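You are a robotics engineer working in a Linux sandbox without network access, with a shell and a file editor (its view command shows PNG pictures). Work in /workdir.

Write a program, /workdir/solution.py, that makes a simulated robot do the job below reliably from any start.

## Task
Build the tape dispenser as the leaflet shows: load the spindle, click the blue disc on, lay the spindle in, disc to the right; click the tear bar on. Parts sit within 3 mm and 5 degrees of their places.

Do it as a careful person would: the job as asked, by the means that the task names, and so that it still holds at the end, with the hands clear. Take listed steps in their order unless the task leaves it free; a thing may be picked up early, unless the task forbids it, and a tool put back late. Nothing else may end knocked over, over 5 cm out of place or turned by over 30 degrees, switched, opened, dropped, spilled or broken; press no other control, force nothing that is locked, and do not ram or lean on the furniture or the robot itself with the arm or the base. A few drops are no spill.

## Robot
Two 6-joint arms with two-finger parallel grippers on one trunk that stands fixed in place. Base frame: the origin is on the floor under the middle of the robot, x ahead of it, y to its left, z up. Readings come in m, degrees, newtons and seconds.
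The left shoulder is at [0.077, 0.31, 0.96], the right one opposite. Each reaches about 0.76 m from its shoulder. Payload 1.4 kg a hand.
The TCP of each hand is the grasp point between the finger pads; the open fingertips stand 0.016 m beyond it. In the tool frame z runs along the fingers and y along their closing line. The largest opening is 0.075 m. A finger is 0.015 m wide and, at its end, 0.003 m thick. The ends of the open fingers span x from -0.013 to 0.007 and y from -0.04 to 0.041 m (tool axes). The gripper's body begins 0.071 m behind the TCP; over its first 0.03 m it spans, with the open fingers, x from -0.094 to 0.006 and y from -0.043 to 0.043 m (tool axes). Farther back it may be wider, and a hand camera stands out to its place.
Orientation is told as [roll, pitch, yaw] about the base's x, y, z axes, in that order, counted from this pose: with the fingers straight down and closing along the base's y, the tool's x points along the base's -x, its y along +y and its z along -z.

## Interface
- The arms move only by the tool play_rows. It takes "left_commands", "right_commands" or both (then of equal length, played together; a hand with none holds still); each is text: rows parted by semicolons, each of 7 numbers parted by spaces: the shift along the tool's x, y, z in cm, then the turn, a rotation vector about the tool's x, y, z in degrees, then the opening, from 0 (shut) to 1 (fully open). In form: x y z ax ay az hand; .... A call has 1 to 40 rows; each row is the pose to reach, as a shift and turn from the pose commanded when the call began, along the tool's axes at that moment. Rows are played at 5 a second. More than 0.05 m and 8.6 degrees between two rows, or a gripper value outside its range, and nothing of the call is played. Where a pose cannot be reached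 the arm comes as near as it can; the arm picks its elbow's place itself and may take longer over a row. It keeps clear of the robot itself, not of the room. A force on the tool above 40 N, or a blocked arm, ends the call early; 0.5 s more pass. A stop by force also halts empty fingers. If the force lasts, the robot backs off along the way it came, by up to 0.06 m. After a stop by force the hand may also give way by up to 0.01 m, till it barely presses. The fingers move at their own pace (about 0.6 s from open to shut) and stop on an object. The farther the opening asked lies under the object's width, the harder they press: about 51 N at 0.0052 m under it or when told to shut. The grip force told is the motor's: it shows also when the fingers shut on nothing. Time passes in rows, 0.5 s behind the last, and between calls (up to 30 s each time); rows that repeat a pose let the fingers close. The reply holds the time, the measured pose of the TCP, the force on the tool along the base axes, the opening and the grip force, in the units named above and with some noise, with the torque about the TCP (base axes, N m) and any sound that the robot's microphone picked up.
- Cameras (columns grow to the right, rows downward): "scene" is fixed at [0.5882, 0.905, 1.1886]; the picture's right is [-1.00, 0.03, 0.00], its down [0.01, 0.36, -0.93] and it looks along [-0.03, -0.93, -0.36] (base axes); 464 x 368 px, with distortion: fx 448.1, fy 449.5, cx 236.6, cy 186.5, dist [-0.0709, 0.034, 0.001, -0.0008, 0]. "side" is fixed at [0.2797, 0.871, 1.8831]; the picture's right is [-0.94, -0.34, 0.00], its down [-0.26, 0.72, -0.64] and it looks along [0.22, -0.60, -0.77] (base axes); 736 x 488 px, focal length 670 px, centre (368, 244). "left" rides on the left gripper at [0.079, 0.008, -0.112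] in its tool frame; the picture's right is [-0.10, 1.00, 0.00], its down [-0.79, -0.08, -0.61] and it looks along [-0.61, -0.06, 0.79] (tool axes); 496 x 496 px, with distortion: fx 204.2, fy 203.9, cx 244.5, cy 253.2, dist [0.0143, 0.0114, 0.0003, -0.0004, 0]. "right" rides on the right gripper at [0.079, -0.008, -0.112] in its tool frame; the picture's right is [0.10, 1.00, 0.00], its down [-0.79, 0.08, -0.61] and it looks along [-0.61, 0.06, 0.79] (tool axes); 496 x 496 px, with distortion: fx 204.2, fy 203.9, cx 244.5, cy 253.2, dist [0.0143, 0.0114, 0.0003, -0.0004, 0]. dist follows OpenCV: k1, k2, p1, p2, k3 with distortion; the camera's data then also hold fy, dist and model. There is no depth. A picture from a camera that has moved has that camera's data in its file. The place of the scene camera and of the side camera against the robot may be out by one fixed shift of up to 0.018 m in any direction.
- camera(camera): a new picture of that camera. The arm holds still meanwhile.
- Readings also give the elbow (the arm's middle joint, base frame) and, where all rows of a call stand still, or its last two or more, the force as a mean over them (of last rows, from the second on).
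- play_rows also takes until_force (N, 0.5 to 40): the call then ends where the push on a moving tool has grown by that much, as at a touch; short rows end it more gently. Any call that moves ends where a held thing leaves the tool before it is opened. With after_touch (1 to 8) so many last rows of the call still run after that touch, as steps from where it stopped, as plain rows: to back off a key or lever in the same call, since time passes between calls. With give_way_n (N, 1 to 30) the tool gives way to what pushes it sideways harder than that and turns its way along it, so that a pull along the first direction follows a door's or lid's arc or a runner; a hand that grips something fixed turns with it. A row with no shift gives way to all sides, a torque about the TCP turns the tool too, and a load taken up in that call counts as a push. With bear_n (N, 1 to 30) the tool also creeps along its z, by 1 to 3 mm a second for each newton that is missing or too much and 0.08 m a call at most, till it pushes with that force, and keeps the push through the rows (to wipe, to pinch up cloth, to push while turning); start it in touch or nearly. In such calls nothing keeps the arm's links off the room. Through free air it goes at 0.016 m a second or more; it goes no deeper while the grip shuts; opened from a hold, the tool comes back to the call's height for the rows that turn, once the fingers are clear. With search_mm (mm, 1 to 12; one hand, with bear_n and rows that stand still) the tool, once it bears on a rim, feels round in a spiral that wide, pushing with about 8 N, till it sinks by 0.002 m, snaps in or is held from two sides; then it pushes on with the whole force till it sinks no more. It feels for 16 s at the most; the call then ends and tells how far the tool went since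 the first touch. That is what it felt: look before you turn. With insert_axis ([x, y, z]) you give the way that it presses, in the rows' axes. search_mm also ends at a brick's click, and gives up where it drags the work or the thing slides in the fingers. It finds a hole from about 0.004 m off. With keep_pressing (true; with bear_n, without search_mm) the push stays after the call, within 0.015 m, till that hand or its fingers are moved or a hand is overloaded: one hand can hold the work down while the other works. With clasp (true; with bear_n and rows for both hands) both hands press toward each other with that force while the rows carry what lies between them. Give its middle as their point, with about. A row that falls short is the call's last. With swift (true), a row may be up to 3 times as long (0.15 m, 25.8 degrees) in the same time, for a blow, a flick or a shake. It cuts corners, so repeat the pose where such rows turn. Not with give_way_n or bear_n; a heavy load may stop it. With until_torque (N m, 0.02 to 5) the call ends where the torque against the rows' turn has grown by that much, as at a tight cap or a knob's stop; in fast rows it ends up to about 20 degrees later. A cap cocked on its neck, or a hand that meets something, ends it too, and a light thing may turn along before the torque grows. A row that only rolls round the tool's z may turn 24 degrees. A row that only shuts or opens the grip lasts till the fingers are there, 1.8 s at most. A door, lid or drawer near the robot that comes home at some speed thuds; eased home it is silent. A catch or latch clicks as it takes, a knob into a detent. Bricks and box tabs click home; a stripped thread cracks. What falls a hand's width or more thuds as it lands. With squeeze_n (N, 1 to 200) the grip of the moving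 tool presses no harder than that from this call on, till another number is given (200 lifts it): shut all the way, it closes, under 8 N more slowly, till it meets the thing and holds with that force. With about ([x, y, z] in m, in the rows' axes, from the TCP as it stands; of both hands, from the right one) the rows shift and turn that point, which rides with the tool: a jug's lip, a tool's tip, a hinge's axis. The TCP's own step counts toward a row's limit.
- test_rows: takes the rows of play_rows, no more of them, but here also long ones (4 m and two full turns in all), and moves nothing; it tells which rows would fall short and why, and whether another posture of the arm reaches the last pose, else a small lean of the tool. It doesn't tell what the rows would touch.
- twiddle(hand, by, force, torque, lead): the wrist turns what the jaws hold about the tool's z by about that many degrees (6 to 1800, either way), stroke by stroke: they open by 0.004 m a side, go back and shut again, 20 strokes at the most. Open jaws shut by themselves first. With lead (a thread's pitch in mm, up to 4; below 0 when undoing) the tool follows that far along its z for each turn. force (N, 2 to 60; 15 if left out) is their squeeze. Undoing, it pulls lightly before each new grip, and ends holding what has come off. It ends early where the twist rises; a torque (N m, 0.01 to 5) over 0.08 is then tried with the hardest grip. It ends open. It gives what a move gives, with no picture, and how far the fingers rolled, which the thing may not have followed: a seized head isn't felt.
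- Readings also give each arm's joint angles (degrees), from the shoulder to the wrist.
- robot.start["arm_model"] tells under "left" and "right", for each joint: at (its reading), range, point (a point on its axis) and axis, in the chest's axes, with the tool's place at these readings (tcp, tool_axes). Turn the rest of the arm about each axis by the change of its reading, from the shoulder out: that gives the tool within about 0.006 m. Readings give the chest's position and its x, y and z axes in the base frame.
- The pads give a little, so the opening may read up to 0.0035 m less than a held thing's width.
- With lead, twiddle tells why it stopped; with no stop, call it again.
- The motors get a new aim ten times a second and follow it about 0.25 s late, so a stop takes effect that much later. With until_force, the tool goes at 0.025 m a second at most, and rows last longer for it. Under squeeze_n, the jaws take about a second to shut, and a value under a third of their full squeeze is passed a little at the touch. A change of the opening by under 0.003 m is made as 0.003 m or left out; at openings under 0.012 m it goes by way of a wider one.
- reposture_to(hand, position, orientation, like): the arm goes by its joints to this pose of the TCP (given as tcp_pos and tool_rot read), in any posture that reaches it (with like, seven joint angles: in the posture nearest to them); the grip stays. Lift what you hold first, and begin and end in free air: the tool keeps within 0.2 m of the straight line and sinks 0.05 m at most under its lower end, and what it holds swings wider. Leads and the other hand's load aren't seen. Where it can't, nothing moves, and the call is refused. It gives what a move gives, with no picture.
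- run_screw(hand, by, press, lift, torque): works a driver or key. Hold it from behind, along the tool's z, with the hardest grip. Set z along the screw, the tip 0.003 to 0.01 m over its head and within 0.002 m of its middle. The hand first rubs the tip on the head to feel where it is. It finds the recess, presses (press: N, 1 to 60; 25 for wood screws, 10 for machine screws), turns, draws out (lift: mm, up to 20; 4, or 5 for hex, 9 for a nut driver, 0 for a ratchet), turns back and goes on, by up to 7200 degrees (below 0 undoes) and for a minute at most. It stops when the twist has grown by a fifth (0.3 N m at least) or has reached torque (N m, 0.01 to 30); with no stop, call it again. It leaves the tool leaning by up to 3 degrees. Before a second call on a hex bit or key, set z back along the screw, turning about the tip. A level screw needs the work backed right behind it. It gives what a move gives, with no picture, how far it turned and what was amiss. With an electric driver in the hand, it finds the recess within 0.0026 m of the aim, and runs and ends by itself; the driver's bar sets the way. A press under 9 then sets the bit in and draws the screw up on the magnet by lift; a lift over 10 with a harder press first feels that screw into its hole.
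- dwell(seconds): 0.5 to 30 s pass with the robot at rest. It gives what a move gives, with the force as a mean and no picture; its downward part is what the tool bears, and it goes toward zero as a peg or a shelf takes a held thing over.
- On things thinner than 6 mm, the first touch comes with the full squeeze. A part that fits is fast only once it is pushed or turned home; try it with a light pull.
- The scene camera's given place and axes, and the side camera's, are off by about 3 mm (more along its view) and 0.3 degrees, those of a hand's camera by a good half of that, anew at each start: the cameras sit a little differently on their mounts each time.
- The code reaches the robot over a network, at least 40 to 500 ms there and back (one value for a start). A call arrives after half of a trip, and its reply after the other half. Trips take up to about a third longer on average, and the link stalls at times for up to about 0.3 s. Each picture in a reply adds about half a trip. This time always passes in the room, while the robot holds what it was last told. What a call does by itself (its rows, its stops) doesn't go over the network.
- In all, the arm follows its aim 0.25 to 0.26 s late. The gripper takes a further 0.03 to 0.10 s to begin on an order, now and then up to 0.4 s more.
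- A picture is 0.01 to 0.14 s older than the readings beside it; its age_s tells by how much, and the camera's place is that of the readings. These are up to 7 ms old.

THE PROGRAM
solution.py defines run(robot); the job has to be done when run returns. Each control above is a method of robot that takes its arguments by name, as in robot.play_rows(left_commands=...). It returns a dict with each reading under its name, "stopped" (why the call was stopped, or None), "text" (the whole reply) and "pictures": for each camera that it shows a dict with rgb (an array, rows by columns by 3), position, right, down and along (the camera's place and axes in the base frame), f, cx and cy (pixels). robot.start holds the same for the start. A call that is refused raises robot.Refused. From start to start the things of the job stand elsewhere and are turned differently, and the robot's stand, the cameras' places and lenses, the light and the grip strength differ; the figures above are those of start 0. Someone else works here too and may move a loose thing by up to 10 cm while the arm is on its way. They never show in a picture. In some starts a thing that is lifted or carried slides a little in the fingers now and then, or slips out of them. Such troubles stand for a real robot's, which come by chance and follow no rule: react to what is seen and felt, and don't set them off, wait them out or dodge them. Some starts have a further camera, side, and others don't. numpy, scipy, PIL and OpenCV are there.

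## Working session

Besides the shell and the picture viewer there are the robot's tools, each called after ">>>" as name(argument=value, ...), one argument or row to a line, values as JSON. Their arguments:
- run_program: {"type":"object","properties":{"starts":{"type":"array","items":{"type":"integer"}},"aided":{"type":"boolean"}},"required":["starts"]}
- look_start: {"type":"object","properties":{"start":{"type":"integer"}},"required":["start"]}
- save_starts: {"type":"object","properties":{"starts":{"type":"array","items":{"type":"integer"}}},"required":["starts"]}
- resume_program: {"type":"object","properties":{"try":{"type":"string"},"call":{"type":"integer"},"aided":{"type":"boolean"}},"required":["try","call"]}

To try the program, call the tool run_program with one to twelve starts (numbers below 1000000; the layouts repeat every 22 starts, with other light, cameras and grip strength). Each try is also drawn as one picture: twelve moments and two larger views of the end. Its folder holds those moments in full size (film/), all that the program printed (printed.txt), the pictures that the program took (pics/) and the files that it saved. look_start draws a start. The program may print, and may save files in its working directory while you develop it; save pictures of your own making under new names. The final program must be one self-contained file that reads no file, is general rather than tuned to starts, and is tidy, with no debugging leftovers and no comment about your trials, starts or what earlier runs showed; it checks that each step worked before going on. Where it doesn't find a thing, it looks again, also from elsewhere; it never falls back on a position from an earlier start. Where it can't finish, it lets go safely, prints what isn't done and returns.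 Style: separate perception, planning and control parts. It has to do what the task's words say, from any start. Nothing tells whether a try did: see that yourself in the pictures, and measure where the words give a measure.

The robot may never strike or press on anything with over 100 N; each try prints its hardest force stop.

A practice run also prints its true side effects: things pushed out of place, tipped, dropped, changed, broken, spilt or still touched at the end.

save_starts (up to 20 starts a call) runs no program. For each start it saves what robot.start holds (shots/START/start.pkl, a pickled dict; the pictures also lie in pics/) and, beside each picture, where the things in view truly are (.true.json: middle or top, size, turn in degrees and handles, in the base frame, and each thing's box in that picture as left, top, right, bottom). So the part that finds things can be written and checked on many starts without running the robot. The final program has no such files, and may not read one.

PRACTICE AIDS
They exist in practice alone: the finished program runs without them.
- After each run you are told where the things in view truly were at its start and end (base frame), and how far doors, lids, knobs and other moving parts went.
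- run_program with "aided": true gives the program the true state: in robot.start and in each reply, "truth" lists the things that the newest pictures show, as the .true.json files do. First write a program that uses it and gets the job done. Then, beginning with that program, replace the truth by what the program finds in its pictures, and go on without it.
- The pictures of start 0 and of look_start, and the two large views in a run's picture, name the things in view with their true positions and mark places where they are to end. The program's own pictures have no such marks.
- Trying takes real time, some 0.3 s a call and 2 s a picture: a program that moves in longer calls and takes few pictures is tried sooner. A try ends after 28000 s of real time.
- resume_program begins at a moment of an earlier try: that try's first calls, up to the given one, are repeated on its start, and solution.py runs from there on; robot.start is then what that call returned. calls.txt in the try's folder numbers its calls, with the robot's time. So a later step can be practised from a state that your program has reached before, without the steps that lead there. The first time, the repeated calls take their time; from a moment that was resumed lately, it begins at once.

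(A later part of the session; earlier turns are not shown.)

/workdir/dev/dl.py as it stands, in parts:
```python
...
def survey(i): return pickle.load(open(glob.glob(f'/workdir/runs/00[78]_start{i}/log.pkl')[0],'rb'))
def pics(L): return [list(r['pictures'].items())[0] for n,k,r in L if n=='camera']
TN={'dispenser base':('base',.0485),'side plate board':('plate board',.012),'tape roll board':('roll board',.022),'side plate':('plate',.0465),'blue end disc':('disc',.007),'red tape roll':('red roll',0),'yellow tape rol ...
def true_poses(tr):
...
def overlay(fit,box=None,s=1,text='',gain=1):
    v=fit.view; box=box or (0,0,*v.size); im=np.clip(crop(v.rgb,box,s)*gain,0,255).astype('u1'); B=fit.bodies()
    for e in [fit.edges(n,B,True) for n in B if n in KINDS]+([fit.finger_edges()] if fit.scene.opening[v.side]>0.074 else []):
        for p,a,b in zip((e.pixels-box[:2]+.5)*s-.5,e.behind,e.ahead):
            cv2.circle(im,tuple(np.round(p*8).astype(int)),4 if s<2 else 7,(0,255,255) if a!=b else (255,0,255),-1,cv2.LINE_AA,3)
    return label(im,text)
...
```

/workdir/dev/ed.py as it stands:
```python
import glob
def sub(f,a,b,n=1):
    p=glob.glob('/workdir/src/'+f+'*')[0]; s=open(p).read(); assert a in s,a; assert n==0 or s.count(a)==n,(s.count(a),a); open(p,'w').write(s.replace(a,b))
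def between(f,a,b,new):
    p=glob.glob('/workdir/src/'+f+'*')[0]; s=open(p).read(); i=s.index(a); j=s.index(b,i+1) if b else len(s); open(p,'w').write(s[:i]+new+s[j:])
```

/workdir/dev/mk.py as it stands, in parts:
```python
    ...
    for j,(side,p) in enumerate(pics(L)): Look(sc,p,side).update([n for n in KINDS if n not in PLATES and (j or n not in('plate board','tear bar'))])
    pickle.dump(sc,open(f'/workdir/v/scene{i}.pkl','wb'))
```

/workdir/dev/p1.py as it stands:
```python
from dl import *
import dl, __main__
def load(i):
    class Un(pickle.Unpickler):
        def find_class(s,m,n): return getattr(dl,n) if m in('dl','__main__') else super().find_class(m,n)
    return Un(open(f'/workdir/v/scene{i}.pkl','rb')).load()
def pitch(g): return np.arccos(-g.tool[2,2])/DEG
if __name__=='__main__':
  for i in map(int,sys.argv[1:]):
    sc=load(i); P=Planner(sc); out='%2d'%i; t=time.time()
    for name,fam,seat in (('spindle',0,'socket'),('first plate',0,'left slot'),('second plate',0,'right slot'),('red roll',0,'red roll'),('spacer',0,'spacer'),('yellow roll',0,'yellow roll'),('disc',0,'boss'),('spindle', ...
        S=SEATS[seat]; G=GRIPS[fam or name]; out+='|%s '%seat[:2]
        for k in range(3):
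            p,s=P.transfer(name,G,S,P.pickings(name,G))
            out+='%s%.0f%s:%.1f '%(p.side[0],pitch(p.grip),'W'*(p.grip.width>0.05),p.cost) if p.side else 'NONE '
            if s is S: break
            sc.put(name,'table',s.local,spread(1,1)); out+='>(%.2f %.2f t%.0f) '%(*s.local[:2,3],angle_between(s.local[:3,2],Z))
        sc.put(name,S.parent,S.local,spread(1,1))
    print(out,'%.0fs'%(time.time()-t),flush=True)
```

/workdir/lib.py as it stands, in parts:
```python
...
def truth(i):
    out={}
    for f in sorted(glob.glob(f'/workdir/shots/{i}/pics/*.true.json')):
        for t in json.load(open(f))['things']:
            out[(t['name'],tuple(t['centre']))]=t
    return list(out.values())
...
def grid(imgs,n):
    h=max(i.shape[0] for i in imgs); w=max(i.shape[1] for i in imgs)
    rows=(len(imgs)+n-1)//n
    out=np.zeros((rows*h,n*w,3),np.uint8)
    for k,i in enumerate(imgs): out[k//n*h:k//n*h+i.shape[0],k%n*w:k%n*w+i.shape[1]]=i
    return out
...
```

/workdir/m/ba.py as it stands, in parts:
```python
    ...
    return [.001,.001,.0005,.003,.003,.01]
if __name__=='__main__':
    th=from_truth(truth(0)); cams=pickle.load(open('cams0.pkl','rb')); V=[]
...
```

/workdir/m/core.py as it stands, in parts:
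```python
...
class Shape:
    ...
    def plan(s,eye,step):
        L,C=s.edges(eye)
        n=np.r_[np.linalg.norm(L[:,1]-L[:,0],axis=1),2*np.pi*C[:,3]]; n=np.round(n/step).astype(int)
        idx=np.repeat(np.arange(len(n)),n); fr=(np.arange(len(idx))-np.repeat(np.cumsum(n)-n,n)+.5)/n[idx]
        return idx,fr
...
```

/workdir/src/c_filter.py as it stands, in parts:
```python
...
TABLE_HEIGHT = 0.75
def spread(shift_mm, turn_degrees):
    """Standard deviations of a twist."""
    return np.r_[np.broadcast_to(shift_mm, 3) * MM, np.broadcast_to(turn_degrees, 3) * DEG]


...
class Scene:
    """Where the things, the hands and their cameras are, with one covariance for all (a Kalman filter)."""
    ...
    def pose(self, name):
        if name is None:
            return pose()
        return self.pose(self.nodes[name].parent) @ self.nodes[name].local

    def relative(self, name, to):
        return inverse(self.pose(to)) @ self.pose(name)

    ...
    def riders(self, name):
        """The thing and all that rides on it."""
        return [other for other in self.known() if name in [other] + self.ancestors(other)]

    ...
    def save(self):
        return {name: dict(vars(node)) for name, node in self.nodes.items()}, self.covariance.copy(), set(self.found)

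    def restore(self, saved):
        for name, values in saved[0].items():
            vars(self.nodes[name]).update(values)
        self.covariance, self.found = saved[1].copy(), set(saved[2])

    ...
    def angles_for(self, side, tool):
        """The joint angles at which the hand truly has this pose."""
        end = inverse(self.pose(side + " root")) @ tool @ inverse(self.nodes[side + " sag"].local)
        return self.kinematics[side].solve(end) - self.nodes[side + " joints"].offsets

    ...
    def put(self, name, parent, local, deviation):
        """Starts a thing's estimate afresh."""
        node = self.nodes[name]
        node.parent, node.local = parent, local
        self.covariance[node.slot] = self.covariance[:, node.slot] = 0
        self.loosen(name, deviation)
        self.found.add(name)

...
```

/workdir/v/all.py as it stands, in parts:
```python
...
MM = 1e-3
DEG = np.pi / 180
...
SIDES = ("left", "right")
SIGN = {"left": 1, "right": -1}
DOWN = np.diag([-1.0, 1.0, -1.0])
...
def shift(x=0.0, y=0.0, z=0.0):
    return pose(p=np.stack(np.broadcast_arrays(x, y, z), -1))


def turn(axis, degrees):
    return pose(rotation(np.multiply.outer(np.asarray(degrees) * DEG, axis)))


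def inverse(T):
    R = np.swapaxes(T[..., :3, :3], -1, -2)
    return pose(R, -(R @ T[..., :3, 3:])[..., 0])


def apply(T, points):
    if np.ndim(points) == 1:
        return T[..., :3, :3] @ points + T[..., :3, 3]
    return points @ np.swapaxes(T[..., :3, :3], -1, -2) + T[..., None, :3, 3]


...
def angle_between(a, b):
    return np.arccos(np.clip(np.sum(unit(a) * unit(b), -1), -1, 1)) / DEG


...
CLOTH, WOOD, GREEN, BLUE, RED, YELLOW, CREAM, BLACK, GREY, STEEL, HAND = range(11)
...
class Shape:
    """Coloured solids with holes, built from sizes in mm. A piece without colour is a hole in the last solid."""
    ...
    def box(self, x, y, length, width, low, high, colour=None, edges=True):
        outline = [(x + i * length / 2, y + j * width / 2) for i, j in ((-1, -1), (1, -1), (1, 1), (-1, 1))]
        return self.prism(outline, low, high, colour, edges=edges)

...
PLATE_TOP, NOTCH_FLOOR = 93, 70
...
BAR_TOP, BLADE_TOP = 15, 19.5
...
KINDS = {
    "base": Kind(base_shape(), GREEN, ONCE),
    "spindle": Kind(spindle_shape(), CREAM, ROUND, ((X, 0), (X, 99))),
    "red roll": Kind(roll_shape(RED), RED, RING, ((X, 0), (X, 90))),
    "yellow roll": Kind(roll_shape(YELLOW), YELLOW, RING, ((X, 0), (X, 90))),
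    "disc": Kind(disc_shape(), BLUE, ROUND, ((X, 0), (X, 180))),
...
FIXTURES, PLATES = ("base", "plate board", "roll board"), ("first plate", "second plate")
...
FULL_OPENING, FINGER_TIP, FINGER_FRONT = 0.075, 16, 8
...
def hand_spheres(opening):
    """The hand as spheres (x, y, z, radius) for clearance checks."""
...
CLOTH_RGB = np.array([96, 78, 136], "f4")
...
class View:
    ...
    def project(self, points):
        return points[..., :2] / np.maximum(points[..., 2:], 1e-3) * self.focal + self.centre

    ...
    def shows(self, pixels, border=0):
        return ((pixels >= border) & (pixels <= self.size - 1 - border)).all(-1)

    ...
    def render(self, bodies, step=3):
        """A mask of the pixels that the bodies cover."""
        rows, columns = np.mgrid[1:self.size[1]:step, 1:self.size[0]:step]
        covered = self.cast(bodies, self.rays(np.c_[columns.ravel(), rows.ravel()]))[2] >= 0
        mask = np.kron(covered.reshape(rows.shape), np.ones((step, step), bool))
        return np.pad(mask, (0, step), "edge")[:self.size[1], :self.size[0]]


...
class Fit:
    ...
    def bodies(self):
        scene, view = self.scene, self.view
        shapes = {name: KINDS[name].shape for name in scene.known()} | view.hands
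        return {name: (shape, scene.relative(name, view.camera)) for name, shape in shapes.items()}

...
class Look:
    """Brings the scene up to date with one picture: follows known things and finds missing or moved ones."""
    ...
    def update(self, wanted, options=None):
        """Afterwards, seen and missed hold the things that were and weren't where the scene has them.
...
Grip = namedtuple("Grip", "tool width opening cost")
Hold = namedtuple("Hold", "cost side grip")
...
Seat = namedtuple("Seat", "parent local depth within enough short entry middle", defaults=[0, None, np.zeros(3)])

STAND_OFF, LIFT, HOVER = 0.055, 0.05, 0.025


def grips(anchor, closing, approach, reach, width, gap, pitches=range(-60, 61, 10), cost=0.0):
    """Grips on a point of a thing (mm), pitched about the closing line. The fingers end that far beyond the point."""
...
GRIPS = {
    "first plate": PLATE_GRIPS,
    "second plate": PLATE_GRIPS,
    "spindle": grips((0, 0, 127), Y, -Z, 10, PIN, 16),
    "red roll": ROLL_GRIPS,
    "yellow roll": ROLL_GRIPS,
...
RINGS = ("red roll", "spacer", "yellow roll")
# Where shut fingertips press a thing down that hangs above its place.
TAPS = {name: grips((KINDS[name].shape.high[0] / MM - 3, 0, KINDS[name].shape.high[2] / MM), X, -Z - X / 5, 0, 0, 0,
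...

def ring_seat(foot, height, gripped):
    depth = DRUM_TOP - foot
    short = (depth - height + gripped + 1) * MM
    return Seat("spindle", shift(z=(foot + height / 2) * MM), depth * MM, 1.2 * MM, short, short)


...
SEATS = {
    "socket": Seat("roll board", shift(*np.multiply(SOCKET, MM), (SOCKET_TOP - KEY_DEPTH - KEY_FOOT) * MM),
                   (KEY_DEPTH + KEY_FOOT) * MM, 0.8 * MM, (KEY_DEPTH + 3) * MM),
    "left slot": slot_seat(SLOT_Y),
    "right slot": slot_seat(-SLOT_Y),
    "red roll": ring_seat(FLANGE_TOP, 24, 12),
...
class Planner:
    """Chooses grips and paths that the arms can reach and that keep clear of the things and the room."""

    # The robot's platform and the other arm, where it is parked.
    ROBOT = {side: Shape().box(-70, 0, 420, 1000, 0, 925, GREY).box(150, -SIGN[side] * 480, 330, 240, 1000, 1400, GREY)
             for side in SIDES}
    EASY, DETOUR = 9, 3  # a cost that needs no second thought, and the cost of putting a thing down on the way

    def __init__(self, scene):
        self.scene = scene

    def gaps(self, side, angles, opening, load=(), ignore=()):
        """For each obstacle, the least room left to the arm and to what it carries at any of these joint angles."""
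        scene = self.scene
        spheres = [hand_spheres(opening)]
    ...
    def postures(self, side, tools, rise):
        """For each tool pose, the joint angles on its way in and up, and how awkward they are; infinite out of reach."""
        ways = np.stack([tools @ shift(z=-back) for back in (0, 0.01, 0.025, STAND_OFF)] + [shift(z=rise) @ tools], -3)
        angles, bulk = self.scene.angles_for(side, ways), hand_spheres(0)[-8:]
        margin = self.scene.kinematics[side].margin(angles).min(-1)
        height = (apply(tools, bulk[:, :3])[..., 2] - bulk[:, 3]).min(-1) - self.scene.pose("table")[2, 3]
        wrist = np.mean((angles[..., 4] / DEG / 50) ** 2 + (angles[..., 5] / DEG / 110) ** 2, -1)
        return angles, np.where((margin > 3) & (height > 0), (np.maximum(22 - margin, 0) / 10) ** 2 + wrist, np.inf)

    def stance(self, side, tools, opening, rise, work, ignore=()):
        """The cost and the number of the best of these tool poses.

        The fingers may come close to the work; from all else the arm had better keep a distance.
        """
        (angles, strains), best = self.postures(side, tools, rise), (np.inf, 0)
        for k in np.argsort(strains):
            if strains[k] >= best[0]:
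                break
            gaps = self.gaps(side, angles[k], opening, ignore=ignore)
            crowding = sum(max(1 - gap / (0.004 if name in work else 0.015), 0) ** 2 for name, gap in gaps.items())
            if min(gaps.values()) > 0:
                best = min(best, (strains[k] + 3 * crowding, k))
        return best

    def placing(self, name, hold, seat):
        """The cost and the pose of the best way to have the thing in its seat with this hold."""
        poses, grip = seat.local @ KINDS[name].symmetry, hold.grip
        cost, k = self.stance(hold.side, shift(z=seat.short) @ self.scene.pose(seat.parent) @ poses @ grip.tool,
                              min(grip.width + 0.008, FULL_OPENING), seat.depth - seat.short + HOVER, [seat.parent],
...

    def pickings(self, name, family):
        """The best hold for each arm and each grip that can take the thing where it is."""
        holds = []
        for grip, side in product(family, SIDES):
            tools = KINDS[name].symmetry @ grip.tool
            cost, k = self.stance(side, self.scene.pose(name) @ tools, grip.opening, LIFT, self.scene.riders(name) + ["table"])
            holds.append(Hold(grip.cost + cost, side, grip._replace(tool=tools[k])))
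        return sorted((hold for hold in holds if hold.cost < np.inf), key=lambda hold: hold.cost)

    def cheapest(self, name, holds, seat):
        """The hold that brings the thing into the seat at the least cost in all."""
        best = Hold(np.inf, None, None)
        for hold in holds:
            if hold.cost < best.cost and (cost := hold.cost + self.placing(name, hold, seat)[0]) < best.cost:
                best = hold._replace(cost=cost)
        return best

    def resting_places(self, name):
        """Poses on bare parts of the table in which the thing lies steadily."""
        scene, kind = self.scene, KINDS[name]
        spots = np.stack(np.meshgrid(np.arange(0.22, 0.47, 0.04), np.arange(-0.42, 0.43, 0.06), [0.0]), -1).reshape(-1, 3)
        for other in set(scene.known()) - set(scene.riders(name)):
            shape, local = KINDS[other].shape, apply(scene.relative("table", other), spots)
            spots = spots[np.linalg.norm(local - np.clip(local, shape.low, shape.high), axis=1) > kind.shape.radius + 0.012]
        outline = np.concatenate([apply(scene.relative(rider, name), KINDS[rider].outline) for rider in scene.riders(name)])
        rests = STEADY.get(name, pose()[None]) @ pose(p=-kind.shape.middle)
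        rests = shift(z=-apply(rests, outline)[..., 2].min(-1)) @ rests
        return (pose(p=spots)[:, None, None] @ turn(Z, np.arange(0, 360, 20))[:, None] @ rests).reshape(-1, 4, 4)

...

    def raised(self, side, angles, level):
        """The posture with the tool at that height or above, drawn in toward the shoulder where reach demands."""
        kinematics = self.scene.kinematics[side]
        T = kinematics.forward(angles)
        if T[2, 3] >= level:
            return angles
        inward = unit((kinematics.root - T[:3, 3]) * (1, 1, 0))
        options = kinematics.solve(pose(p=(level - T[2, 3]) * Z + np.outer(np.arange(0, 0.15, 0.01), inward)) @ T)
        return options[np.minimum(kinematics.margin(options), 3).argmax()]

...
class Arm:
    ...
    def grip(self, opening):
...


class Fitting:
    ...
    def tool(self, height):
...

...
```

```bash
cd /workdir/dev; export OMP_NUM_THREADS=1 OPENBLAS_NUM_THREADS=1; cat > p3.py <<'E'
from p1 import *
def why(P,side,tools,opening,rise,ignore=()):
    A,s=P.postures(side,tools,rise); out=[]
    for k in range(len(tools)):
        if np.isfinite(s[k]):
            g=P.gaps(side,A[k],opening,ignore=ignore); n=min(g,key=g.get); out.append('%s%.0f'%(n[:7],g[n]*1000))
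    return out
for i in map(int,sys.argv[1:]):
    sc=load(i); P=Planner(sc); name,seat=('first plate','left slot') if i==13 else ('tear bar','ridge')
    if i!=13:
        for n,s in (('spindle','notches'),('first plate','left slot'),('second plate','right slot'),('red roll',)*2,('spacer',)*2,('yellow roll',)*2,('disc','boss')): sc.put(n,SEATS[s].parent,SEATS[s].local,spread(1,1))
    S=SEATS[seat]; G=GRIPS[name]; T=sc.pose(name); print('==',i,'thing',T[:3,3],'z',T[:3,2],'y',T[:3,1],'seat',(sc.pose('base')@S.local)[:3,3],sc.pose('base')[:3,0])
    for tag,poses,rise,op in (('pick',T@KINDS[name].symmetry,LIFT,None),('place',shift(z=S.short)@sc.pose('base')@S.local@KINDS[name].symmetry,S.depth+HOVER,1)):
        for side in SIDES:
            print(' ',tag,side,' '.join('%.0f%s:%s'%(pitch(g),'W'*(g.width>0.05),','.join(w)) for g in G if (w:=why(P,side,poses@g.tool,min(g.width+.008,.075) if op else g.opening,rise,sc.riders(name) if op else ())))[:420])
E
python p3.py 1 2 8 20 13 2>&1 | grep -v Warn
```

```text
== 1 thing [ 0.31 -0.15  0.76] z [-0.01 -0.    1.  ] y [-0.43 -0.9  -0.01] seat [0.63 0.04 0.84] [-1.    0.04  0.  ]
  pick left 50:plate b3 40:plate b3 30:plate b3 20:plate b3 10:plate b3 50:plate b3 40:plate b3 30:plate b3 20:plate b3 10:plate b3 50W:robot-31 40W:robot-20 30W:robot-3 20W:tear ba2 10W:tear ba2 50W:robot-31 40W:robot-20 30W:robot-3 20W:tear ba2 10W:tear ba2
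  pick right 50:plate b3 40:plate b3 30:plate b3 20:plate b3 10:plate b3 0:plate b3 10:plate b3 20:plate b3 50:plate b3 40:plate b3 30:plate b3 20:plate b3 10:plate b3 0:plate b3 10:plate b3 20:plate b3 50W:robot-31 40W:robot-20 30W:robot-3 20W:tear ba2 10W:tear ba2 0W:tear ba2,tear ba2 10W:tear ba2,tear ba2 20W:tear ba2,tear ba2 30W:robot-7,tear ba2 40W:robot-33 50W:robot-53 60W:robot-68 50W:robot-31 40W:robot-20 30W:robot-3 20W
  place left 80W:spindle-38 70W:spindle-33 60W:spindle-28 50W:spacer-25 40W:red rol-9 80W:spindle-38 70W:spindle-33 60W:spindle-28 50W:spacer-25 40W:red rol-9
  place right 80W:spindle-38 70W:spindle-33 60W:spindle-28 80W:spindle-38 70W:spindle-33 60W:spindle-28
== 2 thing [ 0.24 -0.19  0.76] z [-1.    0.09 -0.02] y [0.09 1.   0.  ] seat [0.32 0.03 0.84] [ 1.    0.08 -0.  ]
  pick left 90W:robot-11 80W:robot-35 70W:robot-55 60W:robot-76 50W:robot-97 40W:robot-121 50W:robot-106 60W:robot-86 70W:robot-68 80W:robot-45 90W:robot-11 80W:robot-35 70W:robot-55 60W:robot-76 50W:robot-97 40W:robot-121 50W:robot-106 60W:robot-86 70W:robot-68 80W:robot-45
  pick right 50W:robot-97 40W:robot-121 50W:robot-106 60W:robot-86 70W:robot-68 80W:robot-45 90W:robot-20 100W:tear ba2 110W:tear ba2 120W:table2 50W:robot-97 40W:robot-121 50W:robot-106 60W:robot-86 70W:robot-68 80W:robot-45 90W:robot-20 100W:tear ba2 110W:tear ba2 120W:table2
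  place left 60:base4 50:base4 40:base4 30:base4 20:base4 10:base4 0:base4 10:base4 60:base4 50:base4 40:base4 30:base4 20:base4 10:base4 0:base4 10:base4 80W:robot-42 70W:robot-47 60W:robot-46 50W:robot-39 40W:robot-12 30W:base5 20W:base6 10W:base7 0W:base8 10W:base7 30W:base5 40W:robot-4 50W:robot-27 60W:robot-52 80W:robot-42 70W:robot-47 60W:robot-46 50W:robot-39 40W:robot-12 30W:base5 20W:base6 10W:base7 0W:base8 10W:base7 30
  place right 60:base4 50:base4 40:base4 30:base4 20:base4 10:base4 0:base4 60:base4 50:base4 40:base4 30:base4 20:base4 10:base4 0:base4 80W:robot-42 70W:robot-47 60W:robot-46 50W:robot-39 40W:robot-12 30W:base5 20W:base6 10W:base7 0W:base8 80W:robot-42 70W:robot-47 60W:robot-46 50W:robot-39 40W:robot-12 30W:base5 20W:base6 10W:base7 0W:base8
== 8 thing [ 0.36 -0.41  0.76] z [ 0.14 -0.99  0.02] y [ 0.99  0.14 -0.01] seat [ 0.65 -0.14  0.84] [-1.    0.01  0.  ]
  pick left 
  pick right 120W:table1 110W:table2 100W:tear ba2 90W:tear ba2 80W:tear ba2 70W:table2 60W:table1 50W:table0 90W:tear ba2 100W:tear ba2 110W:table2 120W:table1 120W:table1 110W:table2 100W:tear ba2 90W:tear ba2 80W:tear ba2 70W:table2 60W:table1 50W:table0 90W:tear ba2 100W:tear ba2 110W:table2 120W:table1
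  place left 
  place right 80W:spindle-38 70W:spindle-33 60W:spindle-28 50W:spacer-25 40W:red rol-9 80W:spindle-38 70W:spindle-33 60W:spindle-28 50W:spacer-25 40W:red rol-9
== 20 thing [ 0.54 -0.23  0.76] z [0.16 0.98 0.12] y [-0.97  0.13  0.19] seat [ 0.38 -0.14  0.84] [ 0.97  0.24 -0.  ]
  pick left 30:spindle-40 40:spindle-42 50:base-39 30:spindle-40 40:spindle-42 50:base-39
  pick right 110W:table-3 120W:plate b-11 110W:table-3 120W:plate b-11
  place left 60:base4 50:base4 40:base4 30:base4 60:base4 50:base4 40:base4 30:base4 80W:robot-17 70W:base3 60W:base3 50W:base4 30W:base5 40W:base4 50W:robot1 60W:robot-20 70W:robot-30 80W:robot-17 70W:base3 60W:base3 50W:base4 30W:base5 40W:base4 50W:robot1 60W:robot-20 70W:robot-30
  place right 50:base4 40:base4 30:base4 20:base4,base4 10:base4,base4 0:base4,base4 10:base4,base4 20:base4,base4 30:base4,base4 40:base4 50:base4 60:base3 50:base4 40:base4 30:base4 20:base4,base4 10:base4,base4 0:base4,base4 10:base4,base4 20:base4,base4 30:base4,base4 40:base4 50:base4 60:base3 60W:base3 50W:base4 40W:base4 30W:base5 20W:base6 10W:base7 0W:base8 60W:base3 50W:base4 40W:base4 30W:base5 20W:base6 10W:base7 0W:ba
== 13 thing [ 0.54 -0.14  0.76] z [0.01 0.   1.  ] y [-0.02  1.   -0.  ] seat [0.58 0.06 0.76] [ 0.95 -0.31 -0.  ]
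  pick left 60:first p7 60:first p7 60W:base-22
  pick right 60:first p7 50:first p7 40:first p7 30:first p7 20:first p7 10:first p7 60:first p7 50:first p7 40:first p7 30:first p7 20:first p7 10:first p7 55:first p7 45:first p7 35:first p8 25:first p8 15:first p8 55:first p8 45:first p8 35:first p8 25:first p8 15:first p8 60W:second -2 50W:second -4 40W:second 2 30W:first p8 30W:second 0 40W:second -4 50W:second 3 60W:table-3 70W:table-25
  place left 60:base-13 50:base-13 40:base-6 30:base15 60:base-13 50:base-13 40:base-6 30:base15 55:base-13 45:base-3 35:base23 55:base0 45:base6 35:base23
  place right 60:base-13 60:base-13 60W:plate b-5 50W:base10
```

```bash
cd /workdir/dev; export OMP_NUM_THREADS=1 OPENBLAS_NUM_THREADS=1; python - <<'E'
from ed import *
between('f_','# Where shut fingertips press','def ring_seat','''# Where shut fingertips press a thing down that hangs above its place, in mm.
TAP_POINTS = {"red roll": (45, 0, 12), "spacer": (43.5, 0, 5), "yellow roll": (45, 0, 12), "tear bar": (0, 0, BAR_TOP)}
TAP_POINTS |= dict.fromkeys(PLATES, (15, 0, PLATE_TOP))
# The ways in which a thing can be put down safely, unless that is upright.
STEADY = {"spindle": turn(X, [95]), "tear bar": turn(Y, [0, 90])} | dict.fromkeys(PLATES, turn(X, [90]))


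''')
sub('f_','''        angles, bulk = self.scene.angles_for(side, ways), hand_spheres(0)[-8:]
        margin = self.scene.kinematics[side].margin(angles).min(-1)
        height = (apply(tools, bulk[:, :3])[..., 2] - bulk[:, 3]).min(-1) - self.scene.pose("table")[2, 3]
        wrist = np.mean((angles[..., 4] / DEG / 50) ** 2 + (angles[..., 5] / DEG / 110) ** 2, -1)
        return angles, np.where((margin > 3) & (height > 0), (np.maximum(22 - margin, 0) / 10) ** 2 + wrist, np.inf)

    def stance(self, side, tools, opening, rise, work, ignore=()):''','''        angles, bulk = self.scene.angles_for(side, ways), hand_spheres(0)[-8:]
        margin = self.scene.kinematics[side].margin(angles).min(-1)
        x, _, z = np.moveaxis(apply(ways[..., ::3, :, :], bulk[:, :3]), -1, 0)
        room = np.minimum(z - TABLE_HEIGHT, np.maximum(x - PLATFORM_FRONT * MM, z - PLATFORM_TOP * MM)) - bulk[:, 3]
        wrist = np.mean((angles[..., 4] / DEG / 50) ** 2 + (angles[..., 5] / DEG / 110) ** 2, -1)
        strains = (np.maximum(22 - margin, 0) / 10) ** 2 + wrist
        return angles, np.where((margin > 3) & (room.min((-1, -2)) > 0), strains, np.inf)

    def stance(self, side, tools, opening, rise, work, ignore=(), costs=0):''')
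sub('f_','''        (angles, strains), best = self.postures(side, tools, rise), (np.inf, 0)
''','''        angles, strains = self.postures(side, tools, rise)
        strains, best = strains + costs, (np.inf, 0)
''')
sub('f_','''    ROBOT = {side: Shape().box(-70, 0, 420, 1000, 0, 925, GREY).box(150, -SIGN[side] * 480, 330, 240, 1000, 1400, GREY)
             for side in SIDES}''','''    ROBOT = {side: Shape().box(0, 0, 2 * PLATFORM_FRONT, 1000, 0, PLATFORM_TOP, GREY)
             .box(150, -SIGN[side] * 480, 330, 240, 1000, 1400, GREY) for side in SIDES}''')
sub('f_','''STAND_OFF, LIFT, HOVER = 0.055, 0.05, 0.025
''','''STAND_OFF, LIFT, HOVER = 0.055, 0.05, 0.025
PLATFORM_FRONT, PLATFORM_TOP = 140, 925
NO_HOLD = Hold(np.inf, None, None)
''')
sub('f_','''        best = Hold(np.inf, None, None)
        for hold in holds:''','''        best = NO_HOLD
        for hold in sorted(holds, key=lambda hold: hold.cost):''')
sub('f_','''        return sorted((hold for hold in holds if hold.cost < np.inf), key=lambda hold: hold.cost)
''','''        return [hold for hold in holds if hold.cost < np.inf]

    def placings(self, name, family, seat):
        """Each hold, with what it costs to bring the thing into the seat with it."""
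        holds = [Hold(grip.cost, side, grip) for grip, side in product(family, SIDES)]
        return [hold._replace(cost=hold.cost + self.placing(name, hold, seat)[0]) for hold in holds]
''')
sub('f_','''        """Poses on bare parts of the table in which the thing lies steadily."""''','''        """Seats on bare parts of the table in which the thing lies steadily."""''')
sub('f_','''np.arange(0.22, 0.47, 0.04), np.arange(-0.42, 0.43, 0.06)''','''np.arange(0.22, 0.47, 0.04), np.arange(-0.42, 0.43, 0.07)''')
between('f_','        return (pose(p=spots)[:, None, None]','    def raised(','''        poses = pose(p=spots)[:, None, None] @ turn(Z, np.arange(0, 360, 30))[:, None] @ rests
        return [Seat("table", T, HOVER, 3 * MM, 6 * MM) for T in poses.reshape(-1, 4, 4)]

    def stopover(self, name, firsts, lasts=(), spare=()):
        """Where best to put the thing down with one of the first holds, so that it can go on to one of the last.

        Gives the first hold, with the cost of it all, and the place. The way on may have one more stopover.
        """
        places, best = self.resting_places(name) + list(spare), (NO_HOLD, None)
        poses = np.array([self.scene.pose(place.parent) @ place.local for place in places])
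        poses = poses[:, None] @ KINDS[name].symmetry[::3 if KINDS[name].round else 1]

        def strains(holds):
            return np.array([self.postures(hold.side, poses @ hold.grip.tool, LIFT)[1].min(1) for hold in holds])

        def least(table, holds):
            return (table + np.array([[hold.cost] for hold in holds])).min(0)

        bounds = least(strains(firsts), firsts)
        if lasts:
            table = strains(lasts)
            longer = (table + least(table, lasts)).min(1) + self.DETOUR
            lasts = [hold._replace(cost=min(hold.cost, hold.grip.cost + cost)) for hold, cost in zip(lasts, longer)]
            bounds += least(table, lasts)
        for k in np.argsort(bounds)[:40]:
            if bounds[k] < best[0].cost:
                hold = self.cheapest(name, firsts, places[k])
                cost = hold.cost + self.DETOUR + (self.cheapest(name, lasts, places[k]).cost if lasts else 0)
                if cost < best[0].cost:
                    best = hold._replace(cost=cost), places[k]
        return best

    def transfer(self, name, family, seat, holds, spare=()):
        """The best of these holds, and where to take the thing with it: into its seat, or to a stopover first."""
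        plans = [(self.cheapest(name, holds, seat), seat)]
        if holds and plans[0][0].cost > self.EASY:
            plans.append(self.stopover(name, holds, self.placings(name, family, seat), spare))
        return min(plans, key=lambda plan: plan[0].cost)

    def tapping(self, name, point):
        """The best hold for pressing a point of the thing down with the lowest corner of the shut fingertips."""
        leans, ways, rolls = (grid.ravel() for grid in np.meshgrid((0, 12, 24, 32, 40, 48), range(0, 360, 30), range(0, 360, 30)))
        tools = turn(Z, ways) @ turn(Y, leans) @ turn(Z, rolls) @ pose(DOWN)
        corner = np.clip(-6 * tools[:, 2, :2], -1, 1) * (7, 3) + (1, 0)
        tools = pose(p=point) @ tools @ shift(*-corner.T * MM, -FINGER_TIP * MM)
        riders, holds = self.scene.riders(name), []
        for side in SIDES:
            cost, k = self.stance(side, tools, 0, LIFT, [self.scene.nodes[name].parent], riders, (leans / 30) ** 2)
            holds.append(Hold(cost, side, Grip(inverse(self.scene.pose(name)) @ tools[k], 0, 0, 0)))
        return min(holds, key=lambda hold: hold.cost)

''')
sub('f_','EASY, DETOUR = 9, 3 ','EASY, DETOUR = 9, 4 ')
E
cat > p1.py <<'E'
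from dl import *
import dl, __main__
def load(i):
    class Un(pickle.Unpickler):
        def find_class(s,m,n): return getattr(dl,n) if m in('dl','__main__') else super().find_class(m,n)
    return Un(open(f'/workdir/v/scene{i}.pkl','rb')).load()
def pitch(g): return np.arccos(np.clip(-g.tool[2,2],-1,1))/DEG
if __name__=='__main__':
  for i in map(int,sys.argv[1:]):
    sc=load(i); P=Planner(sc); out='%2d'%i; t=time.time()
    def move(name,fam,seat,spare=()):
        global out
        S=SEATS[seat]; G=GRIPS[fam or name]; out+='|%s '%seat[:2]
        for k in range(4):
            p,s=P.transfer(name,G,S,P.pickings(name,G),spare)
            out+='%s%.0f%s:%.1f '%(p.side[0],pitch(p.grip),'W'*(p.grip.width>0.05),p.cost) if p.side else 'NONE '
            if s is S: break
            sc.put(name,s.parent,s.local,spread(1,1)); out+='>(%.2f %.2f t%.0f) '%(*s.local[:2,3],angle_between(s.local[:3,2],Z))
        sc.put(name,S.parent,S.local,spread(1,1))
    move('first plate',0,'left slot',[SEATS['right slot']]); move('second plate',0,'right slot')
    for n,s in (('red roll',)*2,('spacer',)*2,('yellow roll',)*2,('disc','boss')): sc.put(n,SEATS[s].parent,SEATS[s].local,spread(1,1))
    sc.put('spindle','roll board',SEATS['socket'].local,spread(1,1)); saved=sc.save(); sc.put('spindle','base',SEATS['notches'].local,spread(1,1))
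    best=min(h.cost for h in P.placings('tear bar',GRIPS['tear bar'],SEATS['ridge'])); out+=' late %.1f '%best
    if best>9:
        sc.restore(saved); move('tear bar',0,'ridge'); move('spindle','reel','notches')
    else: move('tear bar',0,'ridge')
    h=P.tapping('tear bar',apply(sc.pose('tear bar'),np.array([0,0,.015]))); out+=' tap %s%.0f:%.1f'%(h.side[0],pitch(h.grip),h.cost)
    print(out,'%.0fs'%(time.time()-t),flush=True)
E
(python p1.py 1 2 4 5 6 8 9 > ../v/p1a.txt 2>&1) & (python p1.py 12 13 15 16 20 21 > ../v/p1b.txt 2>&1); wait; cat ../v/p1a.txt ../v/p1b.txt
```

```text
 1|le r30:1.1 |ri r50W:25.9 >(0.22 0.26 t90) l50W:12.0  late inf |ri r0:11.3 >(0.30 0.00 t0) l40W:5.2 |no l30:4.8  tap l32:1.8 7s
 2|le r30:1.2 |ri r10:0.4  late 0.2 |ri r110W:19.4 >(0.22 -0.29 t90) l40W:12.4 >(0.22 0.42 t0) l0:0.8  tap r12:0.2 5s
 4|le r55:7.3 |ri r35:2.3  late 0.7 |ri l80W:6.9  tap l12:0.5 1s
 5|le r10:0.1 |ri r10:0.1  late 1.7 |ri l40:4.1  tap r32:1.1 1s
 6|le r45:3.1 |ri r30:0.9  late 0.7 |ri r80W:14.1 >(0.22 0.15 t90) l60W:5.3  tap r12:0.4 4s
 8|le r10:0.1 |ri r20:0.4  late inf |ri r70W:6.3 |no l30:5.2  tap r32:1.9 1s
 9|le r35:2.8 |ri r30:0.9  late 0.3 |ri r70W:6.6  tap r12:0.2 1s
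12|le r20:1.2 |ri r40:2.2  late 2.8 |ri r10:10.6 >(0.30 0.07 t0) r50:3.5  tap l32:1.4 3s
13|le r30:7.6 >(0.04 -0.05 t0) l35:2.2 |ri r30:1.4  late 0.5 |ri r20:2.2  tap l12:0.4 1s
15|le r10:0.1 |ri r10:0.2  late 2.9 |ri r40:5.8  tap r24:0.9 1s
16|le l45:4.6 |ri r55:7.5  late 1.6 |ri l20:4.1  tap l12:0.3 1s
20|le r20:0.4 |ri r20:0.3  late 0.4 |ri NONE  tap r12:0.2 0s
21|le r35:2.4 |ri r20:0.8  late 0.2 |ri r110W:14.6 >(0.26 -0.41 t90) r60W:5.7  tap l12:0.2 3s
```

```bash
cd /workdir/dev; export OMP_NUM_THREADS=1 OPENBLAS_NUM_THREADS=1; cat > t15.py <<'E'
from dl import *
ims=[]
L=survey(20); sc=Scene(L[0][2])
for j,(side,p) in enumerate(pics(L)):
    F=Look(sc,p,side).update([n for n in KINDS if n not in PLATES and (j or n not in('plate board','tear bar'))]); v=F.view
    if j in (1,6,7):
        c=v.project(apply(sc.relative('tear bar',v.camera),np.array([0,0,.007]))); x,y=np.clip(c-45,0,496-90).astype(int)
        ims.append(overlay(F.fit,(x,y,x+90,y+90),5,str(j),1.2))
ims2=[]
L=survey(2); sc=Scene(L[0][2])
for j,(side,p) in enumerate(pics(L)[:4]):
    F=Look(sc,p,side).update([n for n in KINDS if n not in PLATES and (j or n not in('plate board','tear bar'))]); v=F.view
    if j in (0,1,3):
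        im=np.clip(v.rgb,0,255).astype('u1').copy()
        for x in (0.17,0.22,0.46):
            for y in np.arange(-0.42,0.43,0.07):
                cv2.circle(im,tuple(v.project(apply(sc.relative('table',v.camera),np.array([x,y,0]))).astype(int).tolist()),2,(255,255,0) if x>.2 else (255,0,0),-1)
        ims2.append(cv2.resize(im,(450,450),interpolation=cv2.INTER_AREA))
save('a',grid(ims+ims2,3))
print([t for t in lib.truth(20) if t['name']=='tear bar'])
E
python t15.py
```

```text
[{'name': 'tear bar', 'centre': [0.52, -0.224, 0.759], 'size': [0.07, 0.018, 0.015], 'yaw': 172.0, 'tilt': 90, 'foot_top_z': [0.75, 0.768], 'box': [380, 197, 408, 217]}]
```

View /workdir/v/a.png

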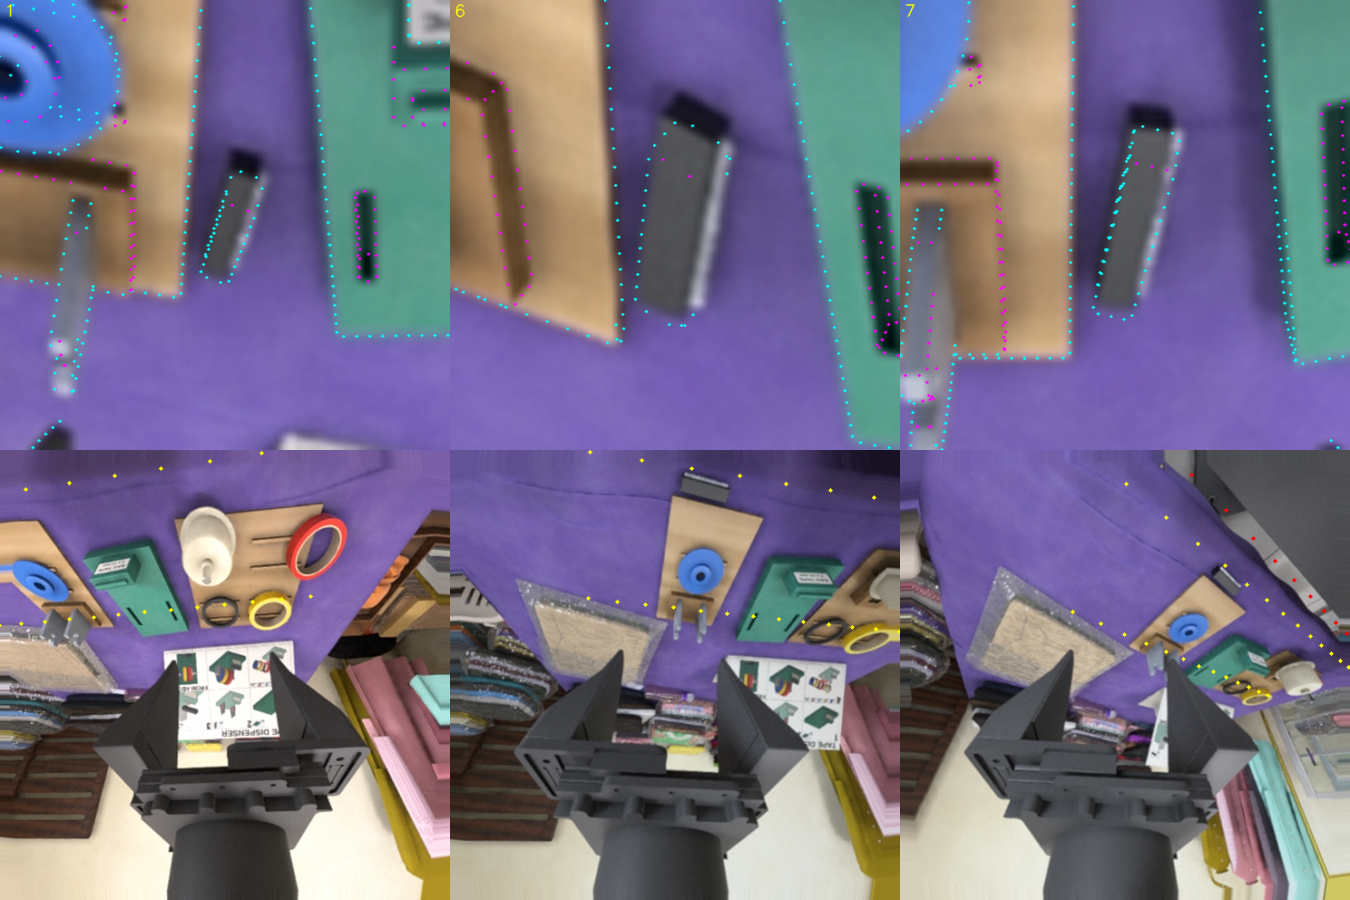

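```bash
cd /workdir/dev; export OMP_NUM_THREADS=1 OPENBLAS_NUM_THREADS=1; cat > t16.py <<'E'
from dl import *
for i in map(int,sys.argv[1:]):
    L=survey(i); sc=Scene(L[0][2]); out='%2d'%i
    for j,(side,p) in enumerate(pics(L)):
        F=Look(sc,p,side).update([n for n in KINDS if n not in PLATES and (j or n not in('plate board','tear bar'))]); v=F.view
        if j in (1,6) and 'tear bar' in sc.found:
            sm=cv2.GaussianBlur(v.rgb,(0,0),0.7); cl=v.colours[...,CLOTH]>0.5; g=CLOTH_RGB/np.median(sm[cl],0); sm=sm*g/g[1]; lg=np.log(np.maximum(sm,0)+6)
            c=v.project(apply(sc.relative('tear bar',v.camera),np.array([0,0,.007])))
            if not v.shows(c,25): continue
            x,y=c.astype(int); P=lg[y-25:y+25,x-25:x+25].reshape(-1,3); D=P[np.argsort(P[:,1])[:14]]
            out+=' | bar r%.2f b%.2f g%.2f'%(np.median(D[:,0]-D[:,1]),np.median(D[:,2]-D[:,1]),np.median(D[:,1]))
            m=cl&~v.render(list(F.fit.bodies().values()))&~v.hidden; m[300:]=False
            out+=' cloth g %s'%np.percentile(lg[...,1][m],[0.2,2,50])
    print(out)
E
python t16.py 0 2 4 6 8 9 12 15 20 21 | cut -c1-200
```

```text
 0 | bar r0.15 b-0.12 g3.47 cloth g [3.76 3.82 4.41] | bar r0.13 b-0.11 g3.92 cloth g [3.68 4.02 4.41]
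 2 | bar r0.20 b0.46 g3.65 cloth g [3.65 3.95 4.55]
 4 | bar r0.21 b0.46 g3.70 cloth g [3.27 3.4  4.49]
 6 | bar r0.15 b0.44 g4.06 cloth g [3.95 4.   4.55]
 8 | bar r0.12 b0.18 g3.23 cloth g [3.7  3.87 4.42]
 9 | bar r0.13 b0.29 g3.42 cloth g [3.48 3.59 4.32]
12 | bar r0.04 b0.30 g3.38 cloth g [3.72 3.82 4.31] | bar r0.05 b0.28 g3.58 cloth g [3.65 3.87 4.27]
15 | bar r0.11 b0.36 g3.09 cloth g [3.24 3.4  4.28]
20 | bar r0.13 b0.44 g3.11 cloth g [3.72 3.89 4.47] | bar r0.07 b0.37 g3.17 cloth g [3.65 3.93 4.49]
21 | bar r0.17 b0.38 g3.46 cloth g [3.28 3.68 4.36]
```

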